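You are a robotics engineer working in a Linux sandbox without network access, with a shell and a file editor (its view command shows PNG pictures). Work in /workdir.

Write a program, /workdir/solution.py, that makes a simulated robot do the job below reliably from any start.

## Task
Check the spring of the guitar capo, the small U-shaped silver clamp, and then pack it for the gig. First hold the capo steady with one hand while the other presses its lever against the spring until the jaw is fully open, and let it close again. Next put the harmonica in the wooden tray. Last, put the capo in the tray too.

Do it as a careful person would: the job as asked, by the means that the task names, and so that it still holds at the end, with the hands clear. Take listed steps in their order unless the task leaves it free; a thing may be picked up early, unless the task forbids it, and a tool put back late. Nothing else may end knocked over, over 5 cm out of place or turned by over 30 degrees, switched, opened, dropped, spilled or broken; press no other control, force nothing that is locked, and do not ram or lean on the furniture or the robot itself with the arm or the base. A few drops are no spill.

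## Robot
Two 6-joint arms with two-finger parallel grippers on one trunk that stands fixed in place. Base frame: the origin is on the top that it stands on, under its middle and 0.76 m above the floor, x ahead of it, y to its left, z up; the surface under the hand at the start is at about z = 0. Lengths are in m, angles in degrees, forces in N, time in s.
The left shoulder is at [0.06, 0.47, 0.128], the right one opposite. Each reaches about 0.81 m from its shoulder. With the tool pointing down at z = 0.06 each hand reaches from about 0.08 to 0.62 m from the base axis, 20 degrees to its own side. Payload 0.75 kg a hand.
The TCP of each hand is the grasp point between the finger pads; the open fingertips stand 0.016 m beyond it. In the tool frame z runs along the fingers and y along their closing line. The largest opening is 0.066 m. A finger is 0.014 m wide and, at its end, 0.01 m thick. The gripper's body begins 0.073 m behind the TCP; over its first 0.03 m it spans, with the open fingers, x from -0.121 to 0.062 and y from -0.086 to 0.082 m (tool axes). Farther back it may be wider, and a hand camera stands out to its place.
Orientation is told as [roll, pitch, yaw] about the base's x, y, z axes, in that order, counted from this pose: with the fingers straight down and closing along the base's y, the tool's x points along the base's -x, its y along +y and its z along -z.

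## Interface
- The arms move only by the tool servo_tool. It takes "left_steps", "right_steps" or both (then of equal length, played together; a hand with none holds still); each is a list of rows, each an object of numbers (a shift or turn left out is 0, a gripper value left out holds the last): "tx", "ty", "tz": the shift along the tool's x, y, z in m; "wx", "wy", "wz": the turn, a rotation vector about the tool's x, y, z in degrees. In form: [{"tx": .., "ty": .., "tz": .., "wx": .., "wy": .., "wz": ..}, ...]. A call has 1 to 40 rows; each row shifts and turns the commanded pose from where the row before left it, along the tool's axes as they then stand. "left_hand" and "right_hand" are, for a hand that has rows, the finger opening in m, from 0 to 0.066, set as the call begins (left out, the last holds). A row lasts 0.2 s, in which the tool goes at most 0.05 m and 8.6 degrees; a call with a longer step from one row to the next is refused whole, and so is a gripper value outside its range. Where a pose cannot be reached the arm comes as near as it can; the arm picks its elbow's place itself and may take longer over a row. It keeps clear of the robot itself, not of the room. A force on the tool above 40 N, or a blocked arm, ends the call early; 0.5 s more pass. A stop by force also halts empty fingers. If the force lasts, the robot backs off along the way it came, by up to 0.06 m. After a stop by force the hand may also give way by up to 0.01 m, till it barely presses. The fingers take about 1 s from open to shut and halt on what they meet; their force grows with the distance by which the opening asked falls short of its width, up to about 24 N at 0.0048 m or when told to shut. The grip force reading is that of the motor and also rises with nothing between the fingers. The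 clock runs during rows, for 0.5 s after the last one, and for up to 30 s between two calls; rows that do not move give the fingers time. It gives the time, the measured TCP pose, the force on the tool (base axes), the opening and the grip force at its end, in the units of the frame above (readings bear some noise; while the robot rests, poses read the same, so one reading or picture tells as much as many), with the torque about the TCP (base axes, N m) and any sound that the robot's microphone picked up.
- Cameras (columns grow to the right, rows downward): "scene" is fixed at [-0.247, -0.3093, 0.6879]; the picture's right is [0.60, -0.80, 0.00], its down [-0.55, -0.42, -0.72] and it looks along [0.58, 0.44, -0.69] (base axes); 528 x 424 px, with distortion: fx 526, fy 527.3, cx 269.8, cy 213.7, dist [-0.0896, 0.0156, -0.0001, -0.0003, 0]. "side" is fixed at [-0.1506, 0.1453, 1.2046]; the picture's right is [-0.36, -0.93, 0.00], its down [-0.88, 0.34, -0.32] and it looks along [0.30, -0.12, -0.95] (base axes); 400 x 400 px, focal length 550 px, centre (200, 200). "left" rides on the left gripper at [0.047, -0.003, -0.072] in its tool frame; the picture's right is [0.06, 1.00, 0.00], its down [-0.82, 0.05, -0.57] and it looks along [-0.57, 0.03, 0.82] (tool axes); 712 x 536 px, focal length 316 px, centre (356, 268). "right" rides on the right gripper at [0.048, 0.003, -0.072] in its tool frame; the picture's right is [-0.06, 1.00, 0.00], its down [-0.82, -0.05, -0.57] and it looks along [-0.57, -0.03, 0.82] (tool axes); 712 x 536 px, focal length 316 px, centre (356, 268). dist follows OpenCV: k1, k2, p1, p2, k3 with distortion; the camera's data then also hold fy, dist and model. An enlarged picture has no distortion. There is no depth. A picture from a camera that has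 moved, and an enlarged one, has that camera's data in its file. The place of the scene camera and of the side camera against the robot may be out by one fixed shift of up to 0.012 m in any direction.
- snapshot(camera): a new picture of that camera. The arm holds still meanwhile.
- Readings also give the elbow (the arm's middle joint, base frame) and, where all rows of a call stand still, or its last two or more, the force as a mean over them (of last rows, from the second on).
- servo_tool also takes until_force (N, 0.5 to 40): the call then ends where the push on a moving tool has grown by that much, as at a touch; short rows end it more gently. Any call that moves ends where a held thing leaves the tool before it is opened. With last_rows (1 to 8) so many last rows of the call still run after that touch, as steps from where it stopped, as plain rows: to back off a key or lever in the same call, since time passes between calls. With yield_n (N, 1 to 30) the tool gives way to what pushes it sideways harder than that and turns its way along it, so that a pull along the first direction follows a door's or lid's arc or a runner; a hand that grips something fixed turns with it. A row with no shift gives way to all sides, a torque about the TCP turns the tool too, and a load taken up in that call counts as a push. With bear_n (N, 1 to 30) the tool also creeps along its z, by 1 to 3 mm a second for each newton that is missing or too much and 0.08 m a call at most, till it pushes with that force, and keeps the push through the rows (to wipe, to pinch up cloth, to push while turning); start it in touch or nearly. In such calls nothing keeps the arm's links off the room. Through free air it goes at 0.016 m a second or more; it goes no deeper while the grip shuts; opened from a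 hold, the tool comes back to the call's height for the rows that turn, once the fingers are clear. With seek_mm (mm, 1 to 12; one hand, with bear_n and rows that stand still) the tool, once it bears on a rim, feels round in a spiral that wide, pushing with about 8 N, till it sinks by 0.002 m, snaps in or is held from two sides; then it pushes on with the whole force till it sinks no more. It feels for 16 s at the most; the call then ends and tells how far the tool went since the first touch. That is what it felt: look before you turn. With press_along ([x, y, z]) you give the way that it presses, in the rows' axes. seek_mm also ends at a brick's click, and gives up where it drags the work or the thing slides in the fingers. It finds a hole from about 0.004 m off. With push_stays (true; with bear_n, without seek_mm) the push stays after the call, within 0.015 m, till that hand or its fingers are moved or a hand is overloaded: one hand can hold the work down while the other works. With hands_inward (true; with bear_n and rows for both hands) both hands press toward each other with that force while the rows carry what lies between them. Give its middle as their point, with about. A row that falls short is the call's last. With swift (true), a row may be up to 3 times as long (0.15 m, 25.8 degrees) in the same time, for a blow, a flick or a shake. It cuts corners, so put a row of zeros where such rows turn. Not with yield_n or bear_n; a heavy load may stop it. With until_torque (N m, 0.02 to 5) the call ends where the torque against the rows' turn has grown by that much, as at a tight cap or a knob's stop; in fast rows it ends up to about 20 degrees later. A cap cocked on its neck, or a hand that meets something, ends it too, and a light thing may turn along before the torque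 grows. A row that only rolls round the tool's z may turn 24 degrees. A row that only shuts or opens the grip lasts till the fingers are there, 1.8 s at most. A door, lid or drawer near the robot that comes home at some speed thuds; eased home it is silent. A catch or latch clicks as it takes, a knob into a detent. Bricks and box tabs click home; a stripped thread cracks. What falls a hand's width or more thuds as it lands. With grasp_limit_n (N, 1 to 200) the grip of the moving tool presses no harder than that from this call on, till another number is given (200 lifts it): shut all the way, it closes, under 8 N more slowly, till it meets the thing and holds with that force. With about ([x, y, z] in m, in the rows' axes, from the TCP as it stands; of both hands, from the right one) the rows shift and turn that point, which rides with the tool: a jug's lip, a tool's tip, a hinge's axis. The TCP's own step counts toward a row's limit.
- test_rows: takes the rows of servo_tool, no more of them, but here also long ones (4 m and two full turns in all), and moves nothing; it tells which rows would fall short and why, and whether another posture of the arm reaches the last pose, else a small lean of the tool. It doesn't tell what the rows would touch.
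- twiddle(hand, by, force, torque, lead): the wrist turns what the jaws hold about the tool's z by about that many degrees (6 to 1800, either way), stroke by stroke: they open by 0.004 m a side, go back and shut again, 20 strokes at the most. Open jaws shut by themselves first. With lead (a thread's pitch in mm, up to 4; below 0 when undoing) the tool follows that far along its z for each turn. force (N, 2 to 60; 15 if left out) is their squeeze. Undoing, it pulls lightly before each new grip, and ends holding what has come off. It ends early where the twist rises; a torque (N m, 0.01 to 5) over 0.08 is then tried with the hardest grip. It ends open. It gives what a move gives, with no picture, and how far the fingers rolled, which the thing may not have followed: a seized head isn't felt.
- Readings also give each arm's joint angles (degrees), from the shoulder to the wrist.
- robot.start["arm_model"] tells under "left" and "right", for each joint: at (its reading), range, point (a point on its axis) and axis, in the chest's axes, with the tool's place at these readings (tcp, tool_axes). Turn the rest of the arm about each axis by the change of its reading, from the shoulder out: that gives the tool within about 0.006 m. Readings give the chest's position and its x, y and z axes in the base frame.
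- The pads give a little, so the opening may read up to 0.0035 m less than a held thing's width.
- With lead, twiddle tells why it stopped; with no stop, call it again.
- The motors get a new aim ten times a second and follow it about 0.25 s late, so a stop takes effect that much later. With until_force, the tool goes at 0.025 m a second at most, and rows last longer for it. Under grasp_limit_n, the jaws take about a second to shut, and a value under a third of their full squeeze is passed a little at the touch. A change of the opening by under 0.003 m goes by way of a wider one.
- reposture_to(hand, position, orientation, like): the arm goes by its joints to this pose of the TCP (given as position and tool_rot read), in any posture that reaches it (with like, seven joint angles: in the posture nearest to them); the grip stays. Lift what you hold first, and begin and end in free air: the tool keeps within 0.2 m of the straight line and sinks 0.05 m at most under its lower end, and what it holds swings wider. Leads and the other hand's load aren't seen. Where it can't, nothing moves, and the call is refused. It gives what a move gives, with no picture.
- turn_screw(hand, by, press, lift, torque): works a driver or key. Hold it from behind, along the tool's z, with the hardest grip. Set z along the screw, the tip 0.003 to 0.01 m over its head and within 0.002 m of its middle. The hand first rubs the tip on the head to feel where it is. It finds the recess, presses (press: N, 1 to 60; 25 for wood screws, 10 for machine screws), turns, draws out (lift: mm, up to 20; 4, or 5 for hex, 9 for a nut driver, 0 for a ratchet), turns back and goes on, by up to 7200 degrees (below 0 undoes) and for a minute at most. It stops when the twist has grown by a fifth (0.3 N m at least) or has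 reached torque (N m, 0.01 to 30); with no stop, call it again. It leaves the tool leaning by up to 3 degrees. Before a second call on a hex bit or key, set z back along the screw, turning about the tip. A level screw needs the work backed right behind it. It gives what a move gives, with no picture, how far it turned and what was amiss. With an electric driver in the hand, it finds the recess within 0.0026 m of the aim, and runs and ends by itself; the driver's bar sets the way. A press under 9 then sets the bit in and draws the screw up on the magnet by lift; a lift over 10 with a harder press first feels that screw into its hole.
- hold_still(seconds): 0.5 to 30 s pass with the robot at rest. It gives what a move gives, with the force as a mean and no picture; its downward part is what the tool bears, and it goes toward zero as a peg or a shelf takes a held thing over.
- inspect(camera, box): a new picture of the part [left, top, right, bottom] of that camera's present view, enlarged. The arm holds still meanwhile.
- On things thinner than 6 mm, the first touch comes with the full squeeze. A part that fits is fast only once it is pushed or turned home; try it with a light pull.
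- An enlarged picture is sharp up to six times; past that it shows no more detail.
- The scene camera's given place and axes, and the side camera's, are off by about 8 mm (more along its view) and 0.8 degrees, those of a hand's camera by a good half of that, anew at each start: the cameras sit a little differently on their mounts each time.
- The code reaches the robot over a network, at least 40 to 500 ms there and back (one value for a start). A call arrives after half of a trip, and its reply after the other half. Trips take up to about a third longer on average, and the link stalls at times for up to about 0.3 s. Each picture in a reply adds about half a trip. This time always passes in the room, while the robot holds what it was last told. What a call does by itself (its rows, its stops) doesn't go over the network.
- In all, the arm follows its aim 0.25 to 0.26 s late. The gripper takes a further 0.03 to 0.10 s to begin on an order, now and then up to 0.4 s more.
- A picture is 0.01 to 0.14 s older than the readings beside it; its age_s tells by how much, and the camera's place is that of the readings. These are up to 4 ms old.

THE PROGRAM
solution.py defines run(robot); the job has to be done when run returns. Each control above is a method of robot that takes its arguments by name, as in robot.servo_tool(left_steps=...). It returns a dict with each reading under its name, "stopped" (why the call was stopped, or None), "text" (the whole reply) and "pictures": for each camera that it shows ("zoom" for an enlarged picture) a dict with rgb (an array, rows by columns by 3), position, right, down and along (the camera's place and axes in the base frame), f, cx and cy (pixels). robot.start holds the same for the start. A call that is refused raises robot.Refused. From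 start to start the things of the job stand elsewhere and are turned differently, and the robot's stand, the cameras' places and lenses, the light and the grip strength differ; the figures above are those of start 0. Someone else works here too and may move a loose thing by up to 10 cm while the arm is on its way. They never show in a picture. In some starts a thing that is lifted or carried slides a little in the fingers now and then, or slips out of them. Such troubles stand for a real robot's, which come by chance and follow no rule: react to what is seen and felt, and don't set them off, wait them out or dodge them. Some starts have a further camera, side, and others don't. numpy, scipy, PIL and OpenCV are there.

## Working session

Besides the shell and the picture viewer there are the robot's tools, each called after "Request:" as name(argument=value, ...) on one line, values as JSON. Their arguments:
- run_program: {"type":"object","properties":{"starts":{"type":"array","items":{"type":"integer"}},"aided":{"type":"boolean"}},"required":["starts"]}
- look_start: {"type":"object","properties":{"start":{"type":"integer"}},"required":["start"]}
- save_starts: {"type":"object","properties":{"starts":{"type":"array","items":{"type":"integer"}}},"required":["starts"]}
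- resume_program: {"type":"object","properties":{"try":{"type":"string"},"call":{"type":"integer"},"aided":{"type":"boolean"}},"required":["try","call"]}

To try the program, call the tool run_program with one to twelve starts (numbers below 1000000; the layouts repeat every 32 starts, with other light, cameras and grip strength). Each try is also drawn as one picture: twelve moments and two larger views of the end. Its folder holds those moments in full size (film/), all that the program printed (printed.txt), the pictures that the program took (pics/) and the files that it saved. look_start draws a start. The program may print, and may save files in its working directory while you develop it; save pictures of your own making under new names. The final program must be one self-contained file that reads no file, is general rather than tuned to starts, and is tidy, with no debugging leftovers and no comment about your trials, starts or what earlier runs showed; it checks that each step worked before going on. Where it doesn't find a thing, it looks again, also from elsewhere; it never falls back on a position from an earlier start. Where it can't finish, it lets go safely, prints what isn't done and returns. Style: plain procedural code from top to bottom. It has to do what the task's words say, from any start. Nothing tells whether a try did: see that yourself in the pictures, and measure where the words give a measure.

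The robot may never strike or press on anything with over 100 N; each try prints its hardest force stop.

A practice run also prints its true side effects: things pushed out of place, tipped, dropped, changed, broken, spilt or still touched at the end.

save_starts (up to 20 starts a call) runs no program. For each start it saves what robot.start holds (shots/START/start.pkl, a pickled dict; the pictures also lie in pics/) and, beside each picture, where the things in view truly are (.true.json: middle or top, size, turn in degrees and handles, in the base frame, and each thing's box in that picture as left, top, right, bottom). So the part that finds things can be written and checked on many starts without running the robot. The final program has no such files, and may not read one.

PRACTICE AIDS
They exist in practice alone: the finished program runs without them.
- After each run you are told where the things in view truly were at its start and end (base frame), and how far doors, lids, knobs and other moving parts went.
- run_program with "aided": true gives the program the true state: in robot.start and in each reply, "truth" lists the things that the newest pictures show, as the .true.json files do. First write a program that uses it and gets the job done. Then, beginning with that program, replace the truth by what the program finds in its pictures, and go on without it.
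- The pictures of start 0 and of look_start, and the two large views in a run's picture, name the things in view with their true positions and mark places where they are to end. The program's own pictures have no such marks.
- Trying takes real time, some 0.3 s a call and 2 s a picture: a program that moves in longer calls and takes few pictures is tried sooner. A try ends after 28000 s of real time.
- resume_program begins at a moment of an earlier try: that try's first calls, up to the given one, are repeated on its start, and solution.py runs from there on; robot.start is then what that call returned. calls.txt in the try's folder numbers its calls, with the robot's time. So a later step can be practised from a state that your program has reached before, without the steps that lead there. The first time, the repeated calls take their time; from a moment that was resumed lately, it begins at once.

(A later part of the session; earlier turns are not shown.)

```bash
cd /workdir; cat dev/motion.py dev/vision.py dev/models.py
```

```text
import cv2
import numpy as np
from scipy.ndimage import gaussian_filter1d, minimum_filter1d
from scipy.spatial.transform import Rotation

# ---------------------------------------------------------------- frames

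TOOL_DOWN = np.diag([-1.0, 1.0, -1.0])


def frame(place=(0, 0, 0), turn=(0, 0, 0)):
    """A 4 x 4 pose from a place and [roll, pitch, yaw] in degrees."""
    pose = np.eye(4)
    pose[:3, :3] = Rotation.from_euler("xyz", turn, degrees=True).as_matrix()
    pose[:3, 3] = place
    return pose


def tool_frame(place, turn):
    """A tool pose; with no turn the fingers point straight down."""
    pose = frame(place, turn)
    pose[:3, :3] = pose[:3, :3] @ TOOL_DOWN
    return pose


def twist(vector):
    """The pose change for a shift (m) and a rotation vector (rad)."""
    pose = np.eye(4)
    pose[:3, :3] = cv2.Rodrigues(np.array(vector[3:6], float))[0]
    pose[:3, 3] = vector[:3]
    return pose


def untwist(pose):
    return np.r_[pose[:3, 3], Rotation.from_matrix(pose[:3, :3]).as_rotvec()]


def apply(pose, points):
    return np.asarray(points, float) @ pose[:3, :3].T + pose[:3, 3]


def shifted(pose, shift):
    return frame(shift) @ pose


def turned(pose, point, rotation):
    """A pose turned about a point by a rotation vector (rad)."""
    return frame(point) @ twist(np.r_[0, 0, 0, rotation]) @ frame(-point) @ pose


def heading(pose):
    return np.degrees(np.arctan2(pose[1, 0], pose[0, 0]))


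def mirror(pose):
    """The capo on its other face has a mirrored pose; this is that pose's mirroring of y, or no change."""
    return np.diag([1, np.sign(np.linalg.det(pose)), 1, 1])


def upright(pose):
    """A pose without its mirroring, as a hand can take it: the fingers are alike on both sides."""
    return pose @ mirror(pose)


inv = np.linalg.inv

# ---------------------------------------------------------------- arms

JOINTS = [0, 1, 3, 4, 5, 6]
WRIST = np.array([0.0, 0.0, -0.2])  # where the wrist's axes meet, in tool axes
# How far (degrees) a joint's command must lead it to overcome friction, either way.
LEAD_UP = np.array([0.12, 0.65, 0.30, 0.08, 0.08, 0.08])
LEAD_DOWN = np.array([-0.14, -1.35, -0.30, -0.08, -0.18, -0.08])
LEAD_STILL = (LEAD_UP + LEAD_DOWN) / 2  # with this lead a resting arm does not creep

state = {}


def set_up(robot):
    state.clear()
    state.update(robot=robot, readings=robot.start)
    chest = np.array(robot.start["chest position"])
    for hand in ("left", "right"):
        model = robot.start["arm_model"][hand]
        axes = np.array(model["axis"])[JOINTS]
        home = frame(chest + model["tcp"])
        home[:3, :3] = Rotation.from_matrix(np.transpose(model["tool_axes"])).as_matrix()
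        state[hand] = dict(
            at=np.array(model["at"])[JOINTS],
            points=np.array(model["point"])[JOINTS] + chest, home=home,
            axes=axes / np.linalg.norm(axes, axis=1, keepdims=True), thing=None)
        state[hand]["command"] = joints(hand)


def reading(hand, name):
    return state["readings"][hand + "_" + name]


def tool(hand):
    return tool_frame(reading(hand, "position"), reading(hand, "tool_rot"))


def forward(hand, angles):
    """The tool pose and the Jacobian at these joint angles."""
    arm, pose, axes, points = state[hand], np.eye(4), [], []
    for axis, point, turn in zip(arm["axes"], arm["points"], np.radians(angles - arm["at"])):
        axes.append(pose[:3, :3] @ axis)
        points.append(apply(pose, point))
        link = twist(np.r_[0, 0, 0, axis * turn])
        link[:3, 3] = point - link[:3, :3] @ point
        pose = pose @ link
    pose = pose @ arm["home"]
    return pose, np.c_[np.cross(axes, pose[:3, 3] - np.array(points)), axes].T


def inverse(hand, goal, angles):
    """The joint angles near the given ones that bring the tool nearest to the goal."""
    angles = np.array(angles, float)
    for _ in range(40):
        pose, jacobian = forward(hand, angles)
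        error = np.r_[goal[:3, 3] - pose[:3, 3], untwist(goal @ inv(pose))[3:]]
        if np.abs(error).max() < 3e-5:
            break
        step = np.degrees(np.linalg.solve(jacobian.T @ jacobian + 1e-5 * np.eye(6), jacobian.T @ error))
        angles += step * min(1.0, 15 / np.abs(step).max())
    return angles


def joints(hand):
    return inverse(hand, tool(hand), np.array(reading(hand, "joint angles"))[JOINTS])


def posture(hand, goal):
    """The joint angles for a goal, with the wrist's roll taken within its own range."""
    seeds = [np.r_[joints(hand)[:5], roll] for roll in range(-165, 180, 30)]
    seed = max(seeds, key=lambda angles: np.sum(forward(hand, angles)[0][:3, :3] * goal[:3, :3]))
    angles = inverse(hand, goal, seed)
    angles[5] = (angles[5] + 180) % 360 - 180
    return angles


def send(paths, opening=None):
    """Play joint commands, for one hand or both, as tool rows; False if the robot stopped on the way."""
    steps = {}
    for hand, commands in paths.items():
        poses = [forward(hand, angles)[0] for angles in [state[hand]["command"]] + commands]
        steps[hand] = np.array([untwist(inv(a) @ b) for a, b in zip(poses, poses[1:])]) * np.repeat([1, 180 / np.pi], 3)
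    lengths = [np.linalg.norm(rows.reshape(-1, 2, 3), axis=2) / [0.045, 8] for rows in steps.values()]
    parts = np.max(lengths, axis=(0, 2)).astype(int) + 1
    for first in range(0, parts.sum(), 40):
        order = {}
        for hand, rows in steps.items():
            rows = np.repeat(rows / parts[:, None], parts, axis=0)[first:first + 40].tolist()
            order[hand + "_steps"] = [dict(zip(("tx", "ty", "tz", "wx", "wy", "wz"), row)) for row in rows]
            if opening is not None:
                order[hand + "_hand"] = float(opening)
        state["readings"] = state["robot"].servo_tool(**order)
        if state["readings"]["stopped"]:
            break
    for hand, commands in paths.items():
        state[hand]["command"] = joints(hand) if state["readings"]["stopped"] else commands[-1]
    return not state["readings"]["stopped"]


def move(hand, goal, stride=0.025, opening=None):
    """Move the TCP in a straight line, each joint's command leading it by its friction."""
    arm, begin = state[hand], tool(hand)
    first, last = joints(hand), posture(hand, goal)
    span = max(np.linalg.norm(goal[:3, 3] - begin[:3, 3]) / stride, np.abs(last - first).max() / 6,
               np.degrees(np.linalg.norm(untwist(inv(begin) @ goal)[3:])) / 6)
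    count = int(1.3 * span) + 2
    angles, lead, commands = first, arm["command"] - first, []
    low, high = np.minimum(lead, LEAD_DOWN), np.maximum(lead, LEAD_UP)
    for part in np.arange(1, count + 1) / count:
        part = part - 0.3 * np.sin(2 * np.pi * part) / (2 * np.pi)
        pose = forward(hand, first + part * (last - first))[0]
        pose[:3, 3] = begin[:3, 3] + part * (goal[:3, 3] - begin[:3, 3])
        ahead = inverse(hand, pose, angles)
        lead = np.clip(lead + 15 * (ahead - angles), low, high)
        angles = ahead
        commands.append(angles + lead)
    arrived = send({hand: commands + commands[-1:] * 2}, opening)
    if arrived:
        now = joints(hand)
        lead = np.where(np.abs(now - first) > 0.5, lead, arm["command"] - now)
        arm["command"] = now + np.clip(lead, LEAD_DOWN, LEAD_UP)
    return arrived


def settle(hand, goal, within, stride=0.025, opening=None, tries=5):
    """Move to a goal, and correct until the readings show the tool there; False if something is in the way."""
    for _ in range(tries):
        if not move(hand, goal, stride, opening):
            return False
        error = tool(hand)[:3, 3] - goal[:3, 3]
        if error[2] > 0.003 and reading(hand, "ft_force")[2] > 15:
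            move(hand, shifted(tool(hand), [0, 0, error[2]]))
            return False
        if np.linalg.norm(error) < within:
            break
    return True


def steady(hand):
    send({hand: [joints(hand) + LEAD_STILL] * 3})


def set_fingers(hand, opening):
    send({hand: [state[hand]["command"]] * 7}, opening)
    return reading(hand, "opening")


def shut(hand):
    """Shut the fingers, once more from a little apart if they stay slack; gives their opening."""
    for _ in range(3):
        width = set_fingers(hand, 0)
        if reading(hand, "finger_force") > 10:
            return width
        set_fingers(hand, width + 0.008)
    return set_fingers(hand, 0)


def touch_down(hand):
    """Creep straight down until what the hand holds bears lightly on something."""
    before, rows = joints(hand), {hand + "_steps": [dict(tz=0.0)] * 18}
    state["readings"] = state["robot"].servo_tool(**rows, bear_n=3, press_along=(-tool(hand)[2, :3]).tolist())
    now = joints(hand)
    state[hand]["command"] = now + np.clip(15 * (now - before), LEAD_DOWN, LEAD_UP)


def within_reach(hand, goal):
    """The goal, leaned outward about the fingertips and rolled back as far as the arm's limits demand."""
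    shoulder, tip = state[hand]["points"][1], apply(goal, TIP)
    axis = np.cross(tip - shoulder, [0, 0, 1])
    for lean in np.radians(np.arange(0, 50)):
        pose = turned(goal, tip, lean * axis / np.linalg.norm(axis))
        if np.linalg.norm(apply(pose, WRIST) - shoulder) < 0.588:
            break
    angles, roll = posture(hand, pose), joints(hand)[5]
    if abs(angles[5]) > 175 and abs(roll) > 165:
        angles[5] = roll * 2
    return forward(hand, np.r_[angles[:5], np.clip(angles[5], -171, 171)])[0]

# ---------------------------------------------------------------- pictures

GREY = np.array([1.0, -0.7, -0.3])  # on log RGB: low on metal, rubber and plastic, high on the table


def view_of(picture, correction=np.eye(4)):
    """A picture as log colours, with its camera's pose and a mask of the pixels to trust."""
    camera = frame(picture["position"])
    camera[:3, :3] = Rotation.from_matrix(np.c_[picture["right"], picture["down"], picture["along"]]).as_matrix()
    colours = np.log(cv2.GaussianBlur(picture["rgb"].astype(np.float32), (0, 0), 0.7) + 6)
    return dict(camera=camera @ correction, f=picture["f"], centre=np.array([picture["cx"], picture["cy"]]) - 0.5,
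                colours=colours, clear=np.ones(colours.shape[:2], np.float32))


def project(view, points):
    local = apply(inv(view["camera"]), points)
    return view["centre"] + view["f"] * local[..., :2] / np.maximum(local[..., 2:], 0.004)


def sample(image, pixels):
    flat = np.clip(pixels, -1e4, 1e4).reshape(len(pixels), -1, 2).astype(np.float32)
    values = cv2.remap(image, flat, None, cv2.INTER_LINEAR)
    return values.reshape(pixels.shape[:-1] + image.shape[2:])


def split(begin, end, outward, weight, length):
    """Cut an edge into pieces: rows of middle, half extent, outward direction and weights."""
    count = max(1, int(round(np.linalg.norm(end - begin) / length)))
    return [np.r_[begin + (end - begin) * (i + 0.5) / count, (end - begin) / count / 2, outward, weight]
            for i in range(count)]


def evidence(view, pose, pieces, tint, blur, reach):
    """How much each piece of edge looks like one, at offsets (pixels) across its predicted place."""
    middle = project(view, apply(pose, pieces[:, :3]))
    half = project(view, apply(pose, pieces[:, :3] + pieces[:, 3:6])) - middle
    across = half[:, ::-1] * [1, -1] / (np.linalg.norm(half, axis=1, keepdims=True) + 1e-9)
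    outward = project(view, apply(pose, pieces[:, :3] + 0.001 * pieces[:, 6:9])) - middle
    across *= np.where(np.sum(across * outward, axis=1, keepdims=True) < 0, -1, 1)
    offsets = np.arange(-reach, reach + 0.25, 0.5)
    pixels = (middle[:, None, None] + offsets[:, None, None] * across[:, None, None]
              + np.linspace(-0.85, 0.85, 7)[:, None] * half[:, None, None])
    profile = sample(view["colours"], pixels).mean(axis=2)
    clear = minimum_filter1d(sample(view["clear"], pixels).min(axis=2), int(4 * blur) + 3, axis=1) > 0.99
    step = gaussian_filter1d(profile, 2 * blur, axis=1, order=1, mode="nearest") * 2 * np.hypot(blur, 1) * 2.5
    light = step.mean(axis=2) / 0.25
    if tint is None:
        strength = (pieces[:, 9:10] + pieces[:, 10:11]) * np.minimum(np.log1p((step @ GREY / 0.06) ** 2 + light ** 2), 2)
    else:
        strength = pieces[:, 9:10] * np.log1p(np.maximum(step @ tint / 0.06, 0) ** 2) + pieces[:, 10:11] * np.log1p(light ** 2)
    return strength, clear, middle, across


def fit(view, edges, pose, spread, tint, blurs, bend=0.0):
    """Fit a model's edges to a picture, from coarse to fine.

    edges(eye, bend) lists the pieces seen from a point. spread is how far the model may be from the
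    given pose (shift, rotation, own joint), and blurs the scales (m) to work at. Gives the pose, the
    joint's angle, the share of visible edges that match, and the share of edges that are visible."""
    random = np.random.default_rng(0)
    spread, change = np.array(spread, float), np.zeros(7)
    for stage, blur in enumerate(blurs):
        here, angle = pose @ twist(change), bend + change[6]
        eye = apply(inv(here), view["camera"][:3, 3])
        pieces = edges(eye, angle)
        blur = max(0.6, blur * view["f"] / np.linalg.norm(eye - pieces[:, :3].mean(axis=0)))
        reach = int(6 * blur + 4)
        strength, clear, middle, across = evidence(view, here, pieces, tint, blur, reach)
        if not clear[:, 2 * reach].any():
            return here, angle, 0.0, 0.0
        table = np.where(clear, strength, 0.6 * strength[:, 2 * reach][clear[:, 2 * reach]].mean())
        table[~clear[:, 2 * reach]] = 0
        table[:, [0, -1]] = 0
        points = [apply(pose @ twist(change + 1e-4 * np.eye(7)[k]), pieces[:, :3]) for k in range(6)]
        points.append(apply(here, pieces[:, :3] + 1e-4 * pieces[:, 11:14] if pieces.shape[1] > 11 else pieces[:, :3]))
        slope = np.sum((project(view, np.array(points)) - middle) * across, axis=2) / 1e-4
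        seen = slope[:, clear[:, 2 * reach]]
        scatter = inv(seen @ seen.T / seen.shape[1] / (1.2 * blur) ** 2 + np.diag(spread ** -2))
        mean = np.zeros(7)
        for _ in range(7):
            trials = mean + random.standard_normal((1000, 7)) @ np.linalg.cholesky(scatter).T
            index = np.clip(np.rint(2 * (trials @ slope + reach)).astype(int), 0, 4 * reach)
            scores = table[np.arange(len(table)), index].sum(axis=1) - (((change + trials) / spread) ** 2).sum(axis=1)
            best = trials[np.argsort(-scores)[:60]]
            scatter = 0.75 * (best - mean).T @ (best - mean) / len(best) + 0.25 * scatter
            mean = best.mean(axis=0)
        change += mean
    here, angle = pose @ twist(change), bend + change[6]
    pieces = edges(apply(inv(here), view["camera"][:3, 3]), angle)
    strength, clear, _, _ = evidence(view, here, pieces, tint, blur, reach)
    weight, clear = pieces[:, 9:11].sum(axis=1), clear[:, 2 * reach]
    near = strength[:, 2 * reach - 2:2 * reach + 3].max(axis=1)
    match = np.minimum(near, weight) @ clear / max(weight @ clear, 1e-9)
    return here, angle, match, weight @ clear / weight.sum()

# ---------------------------------------------------------------- shapes

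TIP = np.array([0.0036, 0.0, 0.0165])  # the middle of a fingertip's edge, in tool axes, with the hand shut


def finger_corners(opening, side):
    """A wedge-shaped finger: back, pad's near side, tip's two corners, pad's far side."""
    corners = [[0.0111, 0.014, -0.03], [0.0111, 0.0028, -0.03], [0.0051, 0, 0], [-0.0051, 0, 0], [-0.0222, 0.0046, -0.05]]
    return TIP + (np.array(corners) + [0, opening / 2, 0]) * [1, side, 1]


def finger_edges(opening):
    pieces = []
    for side in (-1, 1):
        back, pad, near, far, root = finger_corners(opening, side)
        pieces += split(back, near, [0, side, 0], [0.6, 0.4], 0.005) + split(pad, near, [0, side, 0], [0.3, 0.4], 0.005)
        pieces += split(near, far, [0, 0, 1], [1.5, 1.5], 0.0033) + split(far, root, [-1, 0, 0], [1, 1], 0.006)
    return np.array(pieces)


def block(x, y, z, moves=False):
    """A box from its spans in mm; moves tells whether it turns with the capo's jaw."""
    return np.array([x, y, z]).T / 1000, moves


PIVOT = np.array([0.027, -0.0156, 0.0])
# holds: where the fingertips go (x, y, z in mm), the hand's yaw, and how much less welcome that hold is.
CAPO = dict(
    name="capo", top=0.0115, tall=0.012, piece=0.006, turns=360, faces=(1, -1), tint=GREY, match=0.68, opening=0.02,
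    blocks=[block((-32.5, 30.7), (12.3, 19.3), (1.7, 10.3)), block((-31, 25), (9.3, 12.3), (2.2, 9.8)),
            block((25.2, 32.8), (-19.8, 14.5), (1.7, 10.3)), block((-22, 24), (-18.6, -12.1), (1.7, 10.3), True),
            block((-20, 10.5), (-12.1, -9.6), (2.2, 9.8), True)],
    holds=[(8, 14.3, 1, 0, 0), (-4, 14.3, 1, 180, 7), (0, -14.1, 1, 0, 8), (0, -14.1, 1, 180, 8),
           (29, -1, 1, 90, 8), (29, -1, 1, -90, 8)])
HARMONICA = dict(
    name="harmonica", top=0.014, tall=0.021, piece=0.009, turns=180, faces=(1,), tint=GREY, match=0.72, opening=0.042,
    blocks=[block((-50, 50), (-12.6, 12.6), (10, 17))],
    holds=[(x, 0, 8, yaw, abs(x) / 8) for x in (-24, -12, 0, 12, 24) for yaw in (0, 180)])
TRAY = dict(name="tray", top=0.045, tall=0.045, piece=0.018, turns=180, faces=(1,), tint=GREY, match=0.72, blocks=[
    block((-100, 100), (-65, 65), (0, 45))])
WALLS = [block(x, y, (0, 45))[0] for x, y in (((-100, 100), (-65, -58)), ((-100, 100), (58, 65)),
                                              ((-100, -93), (-65, 65)), ((93, 100), (-65, 65)))]


def jaw_frame(angle):
    return frame(PIVOT) @ twist([0, 0, 0, 0, 0, angle]) @ frame(-PIVOT)


def block_edges(shape, eye, angle):
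    """The pieces of a shape's edges that show from a point; those against the background count most."""
    places = [jaw_frame(angle) if moves else np.eye(4) for _, moves in shape["blocks"]]
    rows = []
    for (span, moves), place in zip(shape["blocks"], places):
        facing = np.array([[-1], [1]]) * (apply(inv(place), eye) - span) > 0
        for axis, one, two in np.ndindex(3, 2, 2):
            a, b = (axis + 1) % 3, (axis + 2) % 3
            if not (facing[one, a] or facing[two, b]):
                continue
            ends, outward = span.copy(), np.zeros(3)
            ends[:, a], ends[:, b] = span[one, a], span[two, b]
            outward[a], outward[b] = 2 * one - 1, 2 * two - 1
            weight = [1.0, 0.6] if outward[2] * eye[2] >= 0 else [0.4, 0.2]
            if facing[one, a] and facing[two, b]:
                outward[2], weight = 0, [0.4, 0.4] if outward[2] else [0.0, 0.1]
            for row in split(*apply(place, ends), place[:3, :3] @ outward, weight, shape["piece"]):
                rows.append(np.r_[row, moves * np.cross([0, 0, 1], row[:3] - PIVOT)])
    rows = np.array(rows)
    hidden = np.zeros(len(rows), bool)
    for (span, _), place in zip(shape["blocks"], places):
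        origin = apply(inv(place), eye)
        rays = apply(inv(place), rows[:, :3] + 0.0003 * (rows[:, 6:9] + [0, 0, 0.5 * np.sign(eye[2])])) - origin
        passes = (span[:, None] - origin) / (rays + 1e-12)
        enter, leave = passes.min(axis=0).max(axis=1), passes.max(axis=0).min(axis=1)
        hidden |= (enter < leave) & (enter < 1)
        rows[enter < leave, 9] = 0
    return rows[~hidden]


def box_points(span, count):
    return np.stack(np.meshgrid(*np.linspace(*span, count).T), axis=-1).reshape(-1, 3)


def finger_points(opening):
    """Points on the backs of both fingers, in tool axes."""
    return np.array([TIP + [wide * 0.0051 + slope * back, side * (opening / 2 + 0.47 * back), -back]
                     for side in (-1, 1) for wide, slope in ((1, 0.2), (-1, -0.34)) for back in np.arange(0, 0.055, 0.005)])


def clearance(points, pose, spans):
    """How far each set of points stays from some boxes; below zero where it enters one."""
    local = apply(inv(pose), points)
    return np.min([np.maximum(low - local, local - high).max(axis=-1).min(axis=-1) for low, high in spans], axis=0)
```

```bash
cd /workdir; cat dev/find.py dev/pick.py
```

```text
# ---------------------------------------------------------------- finding things

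LYING = [0.012, 0.012, 0.012, 0.05, 0.05, 0.15, 1e-6]  # how far a thing on the table may be from its guess


def calibrate(hand, picture):
    """Set the hand camera's place so that the fingertips lie where the picture shows them."""
    view, pieces = view_of(picture), finger_edges(reading(hand, "opening"))
    fits = []
    for shift in np.r_[np.zeros((1, 3)), np.eye(3), -np.eye(3)] * 0.006:
        fits.append(fit(view, lambda eye, angle: pieces, tool(hand) @ frame(shift), [0.005] * 3 + [0.008] * 3 + [1e-6],
                        GREY, [0.0016, 0.0008, 0.0004, 0.0002]))
    pose, _, match, _ = max(fits, key=lambda found: found[2])
    if match > state[hand].get("calibrated", 0):
        state[hand].update(calibrated=match, correction=inv(view["camera"]) @ tool(hand) @ inv(pose) @ view["camera"])


def hand_view(hand, picture):
    """A hand camera's picture with the fingers masked out."""
    view = dict(view_of(picture, state[hand]["correction"]), tip=apply(tool(hand), TIP))
    for side in (-1, 1):
        back, _, near, far, root = finger_corners(reading(hand, "opening"), side)
        outline = [near, far, root + 0.4 * (root - far), back, back + [0.002, side * 0.1, -0.035],
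                   root + [0, side * 0.1, -0.02]]
        hull = cv2.convexHull(project(view, apply(tool(hand), outline)).astype(np.int32))
        cv2.fillConvexPoly(view["clear"], hull, 0)
    view["clear"] = cv2.erode(view["clear"], np.ones((5, 5)))
    return view


def candidates(view, shape, face, centre, radius, count=4):
    """Places on the table around a point where the picture looks most like the shape seen from above."""
    cell = shape["piece"] / 4
    pieces = block_edges(shape, np.array([0, 0, 10.0]), 0)
    pieces = pieces[(pieces[:, 9] > 0.5) & (np.abs(pieces[:, 5]) < 1e-6)]
    rim = int(np.abs(pieces[:, :2]).max() / cell) + 2
    size = int(radius / cell) + rim
    grid = np.mgrid[-size:size + 1, -size:size + 1, :1][..., 0].transpose(1, 2, 0) * cell
    found = []
    for yaw in np.arange(0, shape["turns"], 6):
        plane = frame([centre[0], centre[1], shape["top"]], [0, 0, yaw]) @ np.diag([1, face, 1, 1])
        pixels = project(view, apply(plane, grid))
        colours = sample(view["colours"], pixels)
        flat = np.dstack([colours @ shape["tint"] / 0.06, colours.mean(axis=2) / 0.25]).astype(np.float32)
        clear = cv2.erode(sample(view["clear"], pixels), np.ones((5, 5))) > 0.99
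        strength = {}
        for axis in (0, 1):
            step = cv2.GaussianBlur(flat, (0, 0), sigmaX=(2.0, 0.8)[axis], sigmaY=(0.8, 2.0)[axis])
            step = 2.5 * np.gradient(step, axis=axis)
            for sign in (-1, 1):
                value = np.log1p(np.maximum(sign * step[..., 0], 0) ** 2) + 0.4 * np.log1p(step[..., 1] ** 2)
                strength[axis, sign] = cv2.dilate(np.minimum(value, 2.0) * clear, np.ones((2, 2)))
        score = np.zeros((2 * (size - rim) + 1,) * 2, np.float32)
        for piece in pieces:
            axis, (i, j) = int(abs(piece[7]) > abs(piece[6])), rim + np.rint(piece[:2] / cell).astype(int)
            score += strength[axis, int(np.sign(piece[6 + axis]))][i:i + len(score), j:j + len(score)]
        peaks = np.argwhere(score == cv2.dilate(score, np.ones((9, 9))))
        for i, j in peaks[np.argsort(-score[tuple(peaks.T)])[:count]]:
            found.append((score[i, j] / len(pieces), plane @ frame(grid[i + rim, j + rim] - [0, 0, shape["top"]])))
    chosen = []
    for score, pose in sorted(found, key=lambda entry: -entry[0]):
        apart = [untwist(inv(other) @ pose) for other in chosen]
        if len(chosen) < count and all(np.linalg.norm(a[:3]) > 2 * shape["piece"] or 0.4 < abs(a[5]) for a in apart):
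            chosen.append(pose)
    return chosen


def wood(view):
    """The view reduced to two colours: the tray's, which is yellower than the table's, and all others."""
    colours = cv2.GaussianBlur(view["colours"], (0, 0), 1.0)
    red, yellow = colours @ [1, -1, 0], colours @ [-0.75, 1.75, -1]
    excess = yellow - np.percentile(yellow[view["clear"] > 0], 20)
    mask = np.clip((excess - 0.06) / 0.1, 0, 1) * (red > 0) * (red < 0.6)
    return dict(view, colours=(mask[..., None] * [-0.095, 0.095, 0]).astype(np.float32))


def refine(view, shape, pose, spread, scales=(0.5, 0.25, 0.12, 0.06), angle=0.0):
    blurs = [scale * shape["piece"] for scale in scales]
    return fit(view, lambda eye, bend: block_edges(shape, eye, bend), pose, spread, shape["tint"], blurs, angle)


def best_fit(view, shape, guesses, spread, scales=(0.5, 0.25, 0.12, 0.06), angles=(0.0,)):
    fits = [refine(view, shape, pose, spread, scales, angle) for pose in guesses for angle in angles]
    return max(fits, key=lambda found: found[2] * min(1, found[3] / 0.5))


def look(hand):
    return hand_view(hand, state["robot"].snapshot(camera=hand)["pictures"][hand])


def look_past(hand):
    """A look with the thing in the hand masked out as well."""
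    view = look(hand)
    if state[hand]["thing"]:
        for span, _ in state[hand]["thing"]["blocks"]:
            corners = box_points(span + [[-0.003], [0.003]], 2)
            hull = cv2.convexHull(project(view, apply(tool(hand) @ state[hand]["held"], corners)).astype(np.int32))
            cv2.fillConvexPoly(view["clear"], hull, 0)
    return view


def level(view, pose):
    """Lay a fitted pose flat. Its tilt is the hand's own; from afar, trust the table's height over the picture's."""
    pose = turned(pose, view["tip"], np.cross(pose[:3, 2], [0, 0, 1]))
    ray = pose[:3, 3] - view["camera"][:3, 3]
    doubt = np.interp(np.linalg.norm(ray), [0.06, 0.25], [0, 1])
    return frame(pose[:3, 3] - ray / ray[2] * doubt * pose[2, 3], [0, 0, heading(pose)]) @ mirror(pose)


def spot(view, shape, centre, radius, expected=None):
    """Where the picture shows the shape lying around a point, best of all where it is expected; None if nowhere."""
    view = wood(view) if shape is TRAY else view
    guesses = [pose for face in shape["faces"] for pose in candidates(view, shape, face, centre, radius)]
    pose, _, match, seen = best_fit(view, shape, guesses, LYING)
    if expected is not None:
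        guesses = [expected @ frame([0, shift * shape["piece"], 0]) for shift in (0, -0.4, 0.4)]
        near = best_fit(view, shape, guesses, np.multiply(LYING, 0.5), (0.2, 0.1, 0.06))
        if near[2] + 0.06 > match:
            pose, match, seen = near[0], near[2] + 0.06, near[3]
    return level(view, pose) if match > shape["match"] and seen > (0.15 if shape is TRAY else 0.4) else None

# ---------------------------------------------------------------- picking up and setting down

LOOKOUTS = dict(
    capo=[(0.36, -0.12), (0.48, -0.12), (0.42, 0.02), (0.24, -0.12), (0.22, 0.04), (0.40, -0.28), (0.36, 0.14)],
    harmonica=[(0.21, 0.25), (0.33, 0.25), (0.12, 0.22), (0.21, 0.08), (0.40, 0.10), (0.24, 0.40)],
    tray=[(0.20, 0.05), (0.20, 0.14), (0.20, -0.04), (0.30, 0.05)])
INWARD = dict(left=-90, right=90)  # the yaw at which a hand's camera looks toward the other arm
PARKED = dict(left=tool_frame([0.30, 0.32, 0.22], [0, 0, 0]), right=tool_frame([0.38, -0.24, 0.22], [0, 0, 0]))
BENCH = frame([0.41, -0.12, 0.0], [0, 0, 0])  # free table in front of the right arm


def rise(hand, height):
    for _ in range(2):
        lack = height - tool(hand)[2, 3]
        if lack < 0.005 or move(hand, within_reach(hand, shifted(tool(hand), [0, 0, lack]))):
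            return


def park(hand):
    rise(hand, 0.15)
    move(hand, PARKED[hand], stride=0.035)


def look_down(hand, x, y, yaw, height):
    """A picture from above that has a place in its upper half, which the fingers leave free."""
    rise(hand, 0.12)
    goal = frame([x, y, 0], [0, 0, yaw]) @ tool_frame([-0.03, 0, height], [0, 0, 0])
    move(hand, within_reach(hand, goal), stride=0.035, opening=None if holding(hand) else 0.066)
    return look_past(hand)


def search(hand, shape):
    """Look for a thing from above: over its last known place first, then from several other places."""
    name = shape["name"]
    for x, y in ([state[name][:2, 3]] if name in state else []) + LOOKOUTS[name]:
        view = look_down(hand, x, y, *((INWARD[hand], 0.25) if shape is TRAY else (0, 0.23)))
        pose = spot(view, shape, (x, y), 0.22)
        if pose is not None:
            state[name] = pose
            return pose
    return None


def nearest_turn(pose, old):
    """Of a pose and the same turned half round, the one that is closer to an older one."""
    return pose if pose[:3, 0] @ old[:3, 0] > 0 else pose @ frame(turn=[0, 0, 180])


def room(points):
    """How far each set of points, given in the tray's axes, stays from its walls and from the packed harmonica."""
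    free = clearance(points, np.eye(4), WALLS)
    if state.get("packed") is None:
        return free
    return np.minimum(free, clearance(points, state["packed"], [block((-51, 51), (-14, 14), (-10, 21))[0]]))


def choose_grip(hand, shape):
    """The tool's pose on a lying thing that is most upright, keeps the fingers off the tray and suits the wrist."""
    pose, tray = state[shape["name"]], state.get("tray")
    if tray is not None and np.linalg.norm(pose[:3, 3] - tray[:3, 3]) < 0.25:
        seen = spot(look(hand), TRAY, tray[:2, 3], 0.04, tray)
        tray = tray if seen is None else nearest_turn(seen, tray)
    fingers, options = finger_points(shape["opening"] + 0.005), []
    for x, y, z, yaw, cost in shape["holds"]:
        for lean in range(-21, 22, 7):
            grip = tool_frame(np.array([x, y, z + 0.2 * abs(lean)]) / 1000, [lean, 0, yaw]) @ frame(-TIP)
            goal = within_reach(hand, upright(pose @ grip))
            slant = np.degrees(np.arcsin(goal[2, 1]))
            lack = 0 if tray is None else max(0, 0.008 - room(apply(inv(tray) @ goal, fingers)))
            strain = abs(posture(hand, goal)[5]) / 100
            options.append((cost + (slant / 10) ** 2 + (lean / 14) ** 2 + lack / 0.001 + strain, len(options), grip))
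    return min(options)[2]


def come_down(hand, shape, grip):
    """Lower the open fingers around a lying thing in stages, looking again at each; False if it is lost."""
    name, opening = shape["name"], shape["opening"]
    for gap in (0.08, 0.03, 0.005):
        last, near = state[name], gap < 0.01
        hover = within_reach(hand, shifted(upright(last @ grip), [0, 0, shape["tall"] + gap - apply(grip, TIP)[2]]))
        settle(hand, hover, 0.06 * opening if near else 0.004, opening=opening if near else 0.05)
        found = spot(look(hand), shape, last[:2, 3], 0.03, last)
        if found is None:
            return False
        state[name] = nearest_turn(found, last) if shape["turns"] < 360 else found
        change = inv(upright(last @ grip)) @ upright(state[name] @ grip)
        if abs(heading(change)) > 15 or np.linalg.norm(change[:3, 3]) > (0.01 if near else 0.035):
            return False
    goal = within_reach(hand, upright(state[name] @ grip))
    settle(hand, goal, 0.0015, stride=0.012, tries=2)
    return np.linalg.norm(tool(hand)[:3, 3] - goal[:3, 3]) < 0.009


def holding(hand):
    """Whether the fingers still have the thing; if it has slipped out, note where to look for it."""
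    arm = state[hand]
    if arm["thing"] and reading(hand, "opening") < 0.004:
        state[arm["thing"]["name"]] = tool(hand) @ arm["held"]
        arm["thing"] = None
    return arm["thing"] is not None


def measure_held(hand):
    """Measure in a picture how the thing sits in the fingers."""
    arm = state[hand]
    if not holding(hand):
        return False
    view, shape, fits = look(hand), dict(arm["thing"], tint=None), []
    for tilt in (0, -0.2, 0.2, -0.45, 0.45):
        pose, _, match, _ = best_fit(view, shape, [tool(hand) @ turned(arm["held"], TIP, [0, tilt, 0])],
                                     [0.005, 0.002, 0.003, 0.05, 0.08, 0.05, 1e-6])
        fits.append((match - 0.15 * abs(tilt), len(fits), pose))
    if max(fits)[0] > 0.7:
        arm["held"] = inv(tool(hand)) @ max(fits)[2]
    return holding(hand)


def pick_up(hand, shape):
    """Find a thing, grip it and lift it a little; nothing to do if the hand has it already."""
    name, opening = shape["name"], shape["opening"]
    for _ in range(8):
        if holding(hand):
            break
        if search(hand, shape) is None:
            return False
        grip = choose_grip(hand, shape)
        if not (come_down(hand, shape, grip) and 0.28 * opening < shut(hand) < 0.72 * opening):
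            set_fingers(hand, opening)
            continue
        held = inv(tool(hand)) @ state[name]
        held = turned(held, TIP, np.cross(held[:3, 1], [0, np.sign(held[1, 1]), 0]))  # the pads square it up
        state[hand].update(thing=shape, held=shifted(held, [0, -apply(held @ grip, TIP)[1], 0]))
        move(hand, within_reach(hand, shifted(tool(hand), [0, 0, 0.03])), stride=0.012)
        measure_held(hand)
    return holding(hand)


def tool_for(hand, place, height):
    """The tool pose that has the held thing level above a place, as far as a small tilt of the hand allows."""
    arm = state[hand]
    goal = place @ mirror(arm["held"]) @ inv(arm["held"])
    axis = np.cross(goal[:3, 2], [0, 0, -1])
    goal = turned(goal, apply(goal, TIP), axis * max(1 - np.radians(15) / (np.linalg.norm(axis) + 1e-9), 0))
    underside = np.vstack([box_points(span, 2) for span, _ in arm["thing"]["blocks"]]) * [1, 1, 0]
    sag = place[2, 3] - apply(within_reach(hand, goal) @ arm["held"], underside)[:, 2].min()
    return within_reach(hand, shifted(goal, [0, 0, height + sag]))


def carry(hand, place, height, within=0.005):
    """Bring the held thing over a place; False if it is lost on the way or something is in its way."""
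    return holding(hand) and settle(hand, tool_for(hand, place, height), within, stride=0.018) and holding(hand)


def set_down(hand, place):
    """Lower the held thing onto a place, open the fingers a little and lift them away; keep it if it lands too high."""
    arm, landed = state[hand], False
    if carry(hand, place, 0.009, 0.0025):
        touch_down(hand)
        landed = holding(hand) and tool(hand)[2, 3] < tool_for(hand, place, 0.015)[2, 3]
    if landed:
        state[arm["thing"]["name"]], arm["thing"] = place @ mirror(arm["held"]), None
        set_fingers(hand, reading(hand, "opening") + 0.009)
    rise(hand, 0.12)
    return landed
```

```bash
cd /workdir; cat dev/job.py; cat dev/dbg.py; cat mk.sh
```

```text
# ---------------------------------------------------------------- checking the spring

LIFTED_CAPO = dict(CAPO, tint=None)  # in the air its metal mirrors the table, so any edge counts
FULLY_OPEN = 23.0  # degrees; the jaw's stop is at 25
PRESENTED = tool_frame([0.41, -0.06, 0.13], [0, 72, -90])
STAND_BY = tool_frame([0.36, 0.17, 0.2], [0, 0, -90])
PRESS = frame([-0.0135, 0.0007, 0.0098], [0, 30, 0]) @ frame(-TIP)  # the left fingertips just inside the U


def jaw_angle():
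    """The jaw's angle in degrees as the holding hand's camera shows it; None if it does not."""
    if not holding("right"):
        return None
    _, angle, match, _ = best_fit(look("right"), LIFTED_CAPO, [tool("right") @ state["right"]["held"]],
                                  [0.002] * 3 + [0.04, 0.06, 0.04, 0.06], (0.25, 0.12, 0.06), np.radians(np.arange(0, 26, 5)))
    return np.degrees(angle) if match > 0.8 else None


def well_held():
    """Whether the capo sits about square in the fingers, with the tips well down on its bar."""
    grip = inv(state["right"]["held"])
    x, y, z = apply(grip, TIP)
    askew = np.linalg.norm(untwist(tool_frame([0, 0, 0], [0, 0, 0]) @ upright(grip))[3:])
    return np.degrees(askew) < 20 and -0.003 < x < 0.021 and y > 0.008 and z < 0.009


def present_capo():
    """Hold the capo out to the left hand, open end up; if it sits askew, set it down and grip it anew."""
    for _ in range(7):
        if not pick_up("right", CAPO):
            return False
        if well_held():
            rise("right", 0.08)
            if holding("right"):
                settle("right", PRESENTED, 0.006, stride=0.018)
                steady("right")
            if measure_held("right") and well_held():
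                return True
        if holding("right"):
            rise("right", 0.07)
        if carry("right", BENCH, 0.05):
            set_down("right", BENCH)
    return False


def face_capo(aim):
    """Bring the shut left fingers before the capo's U by their own camera; gives the capo's pose, or None."""
    capo = tool("right") @ state["right"]["held"]
    move("left", STAND_BY, stride=0.035, opening=0.066)
    for back, count, step in ((0.062, 2, 0.009), (0.035, 1, 0.004), (0.018, 0, 0)):
        if not settle("left", upright(capo @ aim) @ frame([0, 0, -back]), 0.003 if count else 0.002, tries=3):
            return None
        view, grid = look("left"), step * np.arange(-count, count + 1)
        guesses = [shifted(capo, view["camera"][:3, :2] @ [x, y]) for x in grid for y in grid]
        guesses += [shifted(capo, 2 * z * view["camera"][:3, 2]) for z in grid]
        capo, _, match, _ = best_fit(view, LIFTED_CAPO, guesses, [0.002 + 0.003 * count] * 3 + [0.03] * 3 + [1e-6],
                                     (0.25, 0.12, 0.06))
        if match < 0.8 or (reading("left", "opening") > 0.003 and shut("left") > 0.003):
            return None
    return capo if measure_held("right") and well_held() else None


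def enter_capo(inside):
    """Push the shut left fingers into the U. They only just fit, so where they butt on it, try a little to one side."""
    holder = tool("right")[:3, 3]

    def goal(side, back):
        return shifted(inside, tool("right")[:3, 3] - holder) @ frame([0, side, -back])

    for side in np.array([0, 1, -1, 0, 2, -2, 1, -1]) * 0.0015:
        for _ in range(5):
            move("left", goal(side, 0.018))
            miss = (inv(goal(side, 0.018)) @ tool("left"))[:3, 3]
            if np.all(np.abs(miss) < [0.002, 0.0007, 0.002]):
                break
        if move("left", goal(side, 0), stride=0.008) and (inv(goal(side, 0)) @ tool("left"))[2, 3] > -0.0055:
            return settle("left", goal(side, 0), 0.0025, tries=2)
        if not holding("right"):
            break
    return False


def press_lever():
    """Part the left fingers so that one presses the lever to its stop, then ease it back; gives the angle reached."""
    inside = tool("left") @ mirror(state["right"]["held"])

    def part_fingers(opening, back=0.0):
        along = frame([0, -np.clip(opening - 0.01, 0, 0.02) / 2, -back])
        send({"left": [inverse("left", upright(inside @ along), joints("left")) + LEAD_STILL] * 5}, opening)
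        return reading("left", "opening")

    width, angle = 0.0, None
    for asked in [0.008, 0.014, *np.arange(0.02, 0.048, 0.0033)]:
        before, width = width, part_fingers(asked)
        if asked > 0.017 and asked - width < 0.001:  # no spring to be felt: the finger is off the lever
            return None
        if asked > 0.021 and width - before < 0.0017:
            angle = jaw_angle()
        if (angle or 0) > FULLY_OPEN or not holding("right"):
            break
    for asked in np.linspace(width, 0.008, 4):
        part_fingers(asked, 0.003)
    shut("left")
    return angle


def leave_capo(capo):
    """Slide the shut left fingers out of the U's open end, a pull that cannot tip the capo; work them if they stick."""
    goal = shifted(tool("left"), -0.025 * capo[:3, 0])
    for _ in range(4):
        move("left", goal, stride=0.005)
        if (tool("left") - goal)[:3, 3] @ capo[:3, 0] < 0.008:
            return
        move("left", tool("left"))
        set_fingers("left", 0.008)
        shut("left")


def check_spring():
    for shift in (0, 0.002, 0, 0.004, -0.002, 0.002):
        if not holding("right"):
            park("left")
        if not present_capo():
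            return False
        aim, opened = shifted(PRESS, [shift, 0, 0]), None
        capo = face_capo(aim)
        if capo is not None and enter_capo(upright(capo @ aim)):
            opened = press_lever()
            if reading("left", "opening") < 0.004:
                leave_capo(capo)
        move("left", tool("left") @ frame([0, 0, -0.05]), stride=0.012)
        closed = jaw_angle()
        move("left", STAND_BY, stride=0.035)
        if opened is not None and opened > FULLY_OPEN and (closed is None or closed < 5):
            return True
    return False


# ---------------------------------------------------------------- packing

FLOOR = 0.006  # the height of the tray's floor
CARRY = 0.06  # a thing this far above the floor clears the tray's rim
HARMONICA_PLACE = frame([-0.028, 0.002, FLOOR], [0, 0, 33])  # in the tray's axes; leaves a corner for the capo


def find_tray(hand):
    tray = search(hand, TRAY)
    if tray is not None:
        state["tray"] = nearest_turn(tray, np.eye(4))
    return tray is not None


def tray_is_there(hand):
    """Carry the held thing over the tray and correct the tray's place from there; False if it does not show."""
    tray = state["tray"]
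    over = tray @ frame([0.01, 0, FLOOR], [0, 0, INWARD[hand]]) @ tool_frame([-0.025, 0, 0], [0, 0, 0]) @ state[hand]["held"]
    if not carry(hand, frame([*over[:2, 3], FLOOR], [0, 0, heading(over)]), CARRY):
        return False
    tray = spot(look_past(hand), TRAY, tray[:2, 3], 0.04, tray)
    if tray is not None:
        state["tray"] = nearest_turn(tray, np.eye(4))
    return tray is not None


def capo_place():
    """The place on the tray's floor with the most room for the capo and the fingers around it."""
    grip = inv(state["right"]["held"])
    points = np.vstack([apply(grip, finger_points(0.023))] + [box_points(span, 3) for span, _ in CAPO["blocks"]])
    points = apply(mirror(grip), points)
    shifts = np.mgrid[-0.06:0.061:0.004, -0.036:0.037:0.004, FLOOR:1].reshape(3, -1).T
    far = np.linalg.norm(apply(state["tray"], shifts) - state["right"]["points"][1], axis=1)
    options = []
    for yaw in range(-40, 141, 10):
        placed = apply(frame(turn=[0, 0, yaw]), points) + shifts[:, None]
        merit = room(placed) - 0.1 * np.maximum(far - 0.57, 0) - 1e-5 * abs(yaw - 50)
        options.append((merit.max(), yaw, shifts[merit.argmax()]))
    _, yaw, shift = max(options)
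    return frame(shift, [0, 0, yaw])


def harmonica_place():
    grip = inv(state["left"]["held"])
    return nearest_turn(HARMONICA_PLACE, grip @ tool_frame([0, 0, 0], [0, 0, 0]))


def put_in_tray(hand, place):
    """Set the held thing down in the tray, where place() tells in the tray's axes; False if it slips or stays held."""
    for _ in range(3):
        rise(hand, 0.095)
        if holding(hand) and tray_is_there(hand) and measure_held(hand):
            target = state["tray"] @ place()
            if carry(hand, target, CARRY, 0.003) and measure_held(hand) and set_down(hand, target):
                return True
        if not (holding(hand) and find_tray(hand)):
            break
    return False


def seen_in_tray(hand, shape):
    """The pose in the tray's axes at which a thing lies inside it; None if it is not seen there."""
    for shift, turn, height in ((0.0, 0, 0.21), (0.03, 25, 0.19), (0.02, -25, 0.25)):
        x, y = state["tray"][:2, 3]
        view = look_down(hand, x + shift, y, INWARD[hand] + turn, height)
        tray = spot(view, TRAY, (x, y), 0.13)
        if tray is None:
            continue
        state["tray"] = nearest_turn(tray, np.eye(4))
        pose = spot(view, shape, tray[:2, 3], 0.08)
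        if pose is not None:
            inside = inv(state["tray"]) @ pose
            outline = apply(inside, np.vstack([box_points(span, 2) for span, _ in shape["blocks"]]))
            if np.all(np.abs(outline[:, :2]) < [0.096, 0.061]):
                state[shape["name"]] = pose
                return frame([*inside[:2, 3], FLOOR], [0, 0, heading(inside)])
    return None


def pack(hand, shape, place):
    """Put a thing in the tray and see that it lies there; if it slips on the way, pick it up and set it down anew."""
    for _ in range(7):
        if not pick_up(hand, shape):
            break
        if put_in_tray(hand, place):
            pose = seen_in_tray(hand, shape)
            if pose is not None:
                return pose
    return None if holding(hand) else seen_in_tray(hand, shape)


def pack_harmonica():
    carry("right", BENCH, 0.03)
    if not find_tray("left"):
        return False
    state["packed"] = pack("left", HARMONICA, harmonica_place)
    return state["packed"] is not None


def pack_capo():
    park("left")
    return pack("right", CAPO, capo_place) is not None


def let_go():
    """Set down whatever is still held, and take both hands away."""
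    for hand, x, y in (("left", 0.38, 0.22), ("right", *BENCH[:2, 3])):
        if holding(hand):
            place = frame([x, y, 0], [0, 0, heading(tool(hand) @ state[hand]["held"])])
            rise(hand, 0.09)
            if carry(hand, place, CARRY):
                set_down(hand, place)
        park(hand)


def run(robot):
    set_up(robot)
    for hand in ("left", "right"):
        calibrate(hand, robot.start["pictures"][hand])
    steps = [("check the capo's spring", check_spring), ("put the harmonica in the tray", pack_harmonica),
             ("put the capo in the tray", pack_capo)]
    try:
        park("right")
        find_tray("left")
        while steps and steps[0][1]():
            steps.pop(0)
    except robot.Refused as refusal:
        print("A call was refused:", refusal)
    try:
        let_go()
    except robot.Refused as refusal:
        print("A call was refused:", refusal)
    print("Not done: " + "; ".join(name for name, _ in steps) if steps else "All done.")

import pickle, time
np.set_printoptions(precision=4, suppress=True, linewidth=220)
LOG = []; DEPTH = [0]
def log(*a):
    with open('log.txt', 'a') as f: print('%6.1f' % state['readings']['t'], ' ' * DEPTH[0], *a, file=f)
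def ps(p):
    if isinstance(p, np.ndarray) and p.shape == (4, 4):
        return '(%.1f %.1f %.1f | %.1f %.1f %.1f)' % (*(p[:3, 3] * 1000), *Rotation.from_matrix(upright(p)[:3, :3]).as_euler('xyz', degrees=True)) + ' M' * int(np.linalg.det(p) < 0)
    if isinstance(p, dict): return p.get('name', 'view')
    if isinstance(p, float): return '%.4f' % p
    if isinstance(p, (list, tuple)) or callable(p): return '..'
    return str(p)
def true(name):
    for x in state.get('truth', []):
        if x['name'] == name and (name != 'capo jaw' or 'now' in x): return x
def look(hand):
    r = state['robot'].snapshot(camera=hand)
    for x in r.get('truth', []):
        state['truth'] = [x] + [y for y in state.get('truth', []) if not (y['name'] == x['name'] and ('centre' in y) == ('centre' in x))]
    LOG.append(dict(tag=str(len(LOG)), hand=hand, pic=r['pictures'][hand], fits=[], correction=state[hand]['correction'], thing=state[hand]['thing'], held=state[hand].get('held'),
                    readings={k: v for k, v in state['readings'].items() if k not in ('pictures', 'text', 'truth')}, truth=list(r.get('truth', []))))
    view = hand_view(hand, r['pictures'][hand]); view['log'] = len(LOG) - 1
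    return view
_best_fit = best_fit
def best_fit(view, shape, guesses, spread, *a, **k):
    r = _best_fit(view, shape, guesses, spread, *a, **k)
    LOG[view['log']]['fits'].append((shape, guesses, spread, r))
    t = true(dict(capo='guitar capo', harmonica='harmonica', tray='wooden tray')[shape['name']]); j = true('capo jaw')
    log('FIT', view['log'], shape['name'], ps(r[0]), 'jaw %.1f m %.2f s %.2f' % (np.degrees(r[1]), r[2], r[3]),
        *(['TRUE', t.get('centre'), t.get('yaw'), j and j['now']] if t else []))
    return r
_move = move
def move(hand, goal, *a, **k):
    ok = _move(hand, goal, *a, **k)
    log('move', hand, np.round(goal[:3, 3] * 1000).astype(int), 'err', np.round((tool(hand)[:3, 3] - goal[:3, 3]) * 1000, 1), '%.1f' % np.degrees(np.linalg.norm(untwist(inv(goal) @ tool(hand))[3:])), 'F', np.round(reading(hand, 'ft_force')).astype(int), 'open', reading(hand, 'opening'), 'R', np.round((tool('right')[:3, 3] - PRESENTED[:3, 3]) * 1e3, 1) if hand == 'left' and tool('right')[2, 2] > -0.6 else '')
    return ok
def hull(hand, q):
    pose = forward(hand, q)[0]
    body = np.vstack([box_points(np.array([[-0.121, -0.03, -0.11], [0.0, 0.03, -0.073]]), 5), box_points(np.array([[-0.035, -0.086, -0.11], [0.04, 0.082, -0.073]]), 5), box_points(np.array([[-0.04, -0.04, -0.23], [0.04, 0.04, -0.11]]), 4)])
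    arm = state[hand]; P = np.eye(4); pts = []
    for axis, point, turn in zip(arm['axes'], arm['points'], np.radians(q - arm['at'])):
        pts.append(apply(P, point)); link = twist(np.r_[0, 0, 0, axis * turn]); link[:3, 3] = point - link[:3, :3] @ point; P = P @ link
    links = np.vstack([np.linspace(pts[1], pts[2], 10), np.linspace(pts[2], apply(pose, WRIST), 12)])
    tips = apply(pose, box_points(np.array([[-0.01, -0.045, -0.06], [0.01, 0.045, -0.03]]), 3))
    return np.vstack([np.c_[apply(pose, body), np.zeros(len(body))], np.c_[links, np.full(len(links), 0.04)], np.c_[tips, np.zeros(len(tips))]])
def gap(hand, commands):
    other = 'left' if hand == 'right' else 'right'
    b = hull(other, joints(other)); best = 9; low = 9
    for q in commands[::2] + commands[-1:]:
        a = hull(hand, q); best = min(best, (np.linalg.norm(a[:, None, :3] - b[:, :3], axis=2) - a[:, 3:] - b[:, 3]).min()); low = min(low, (a[:-27, 2] - a[:-27, 3]).min())
    if best < 0.05 or low < 0.03: log('GAP', hand, '%.0f low %.0f' % (best * 1e3, low * 1e3))
_send = send
def send(paths, opening=None):
    for h in paths: gap(h, paths[h])
    ok = _send(paths, opening)
    if not ok: log('STOPPED', state['readings']['stopped'])
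    for h in paths:
        if opening is not None and abs(opening - state[h].get('asked', -1)) > 1e-6:
            state[h]['asked'] = opening; log('fingers', h, '%.4f' % opening, reading(h, 'opening'), reading(h, 'finger_force'))
    for line in state['readings']['text'].split('\n'):
        if 'sound' in line or 'thud' in line or 'heard' in line: log('SOUND', line)
    return ok
_touch = touch_down
def touch_down(hand):
    p = tool(hand); _touch(hand)
    log('TOUCH', hand, np.round(p[:3, 3] * 1e3, 1), np.round((tool(hand)[:3, 3] - p[:3, 3]) * 1e3, 1), np.round(reading(hand, 'ft_force')), reading(hand, 'opening'), state['readings']['stopped'])
def traced(name):
    f = globals()[name]
    def g(*a, **k):
        log('>', name, *map(ps, a)); DEPTH[0] += 1
        r = f(*a, **k)
        DEPTH[0] -= 1
        log('<', name, ps(r), *(['held', ps(inv(state[a[0]]['held']))] if name == 'measure_held' else []))
        return r
    globals()[name] = g
for _n in 'search come_down measure_held pick_up set_down jaw_angle present_capo face_capo enter_capo leave_capo press_lever check_spring tray_is_there capo_place put_in_tray seen_in_tray pack let_go choose_grip'.split():
    if _n in globals(): traced(_n)
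_run = run
def run(robot):
    t0 = time.time()
    try: _run(robot)
    finally:
        for l in LOG: l['pic'] = dict(l['pic'], rgb=cv2.imencode('.png', l['pic']['rgb'])[1])
        pickle.dump(LOG, open('log.pkl', 'wb')); log('END real %.0f s' % (time.time() - t0), 'cal', state['left'].get('calibrated'), state['right'].get('calibrated'))
cd /workdir; cat dev/motion.py dev/vision.py dev/models.py dev/find.py dev/pick.py dev/job.py "$@" > solution.py
```

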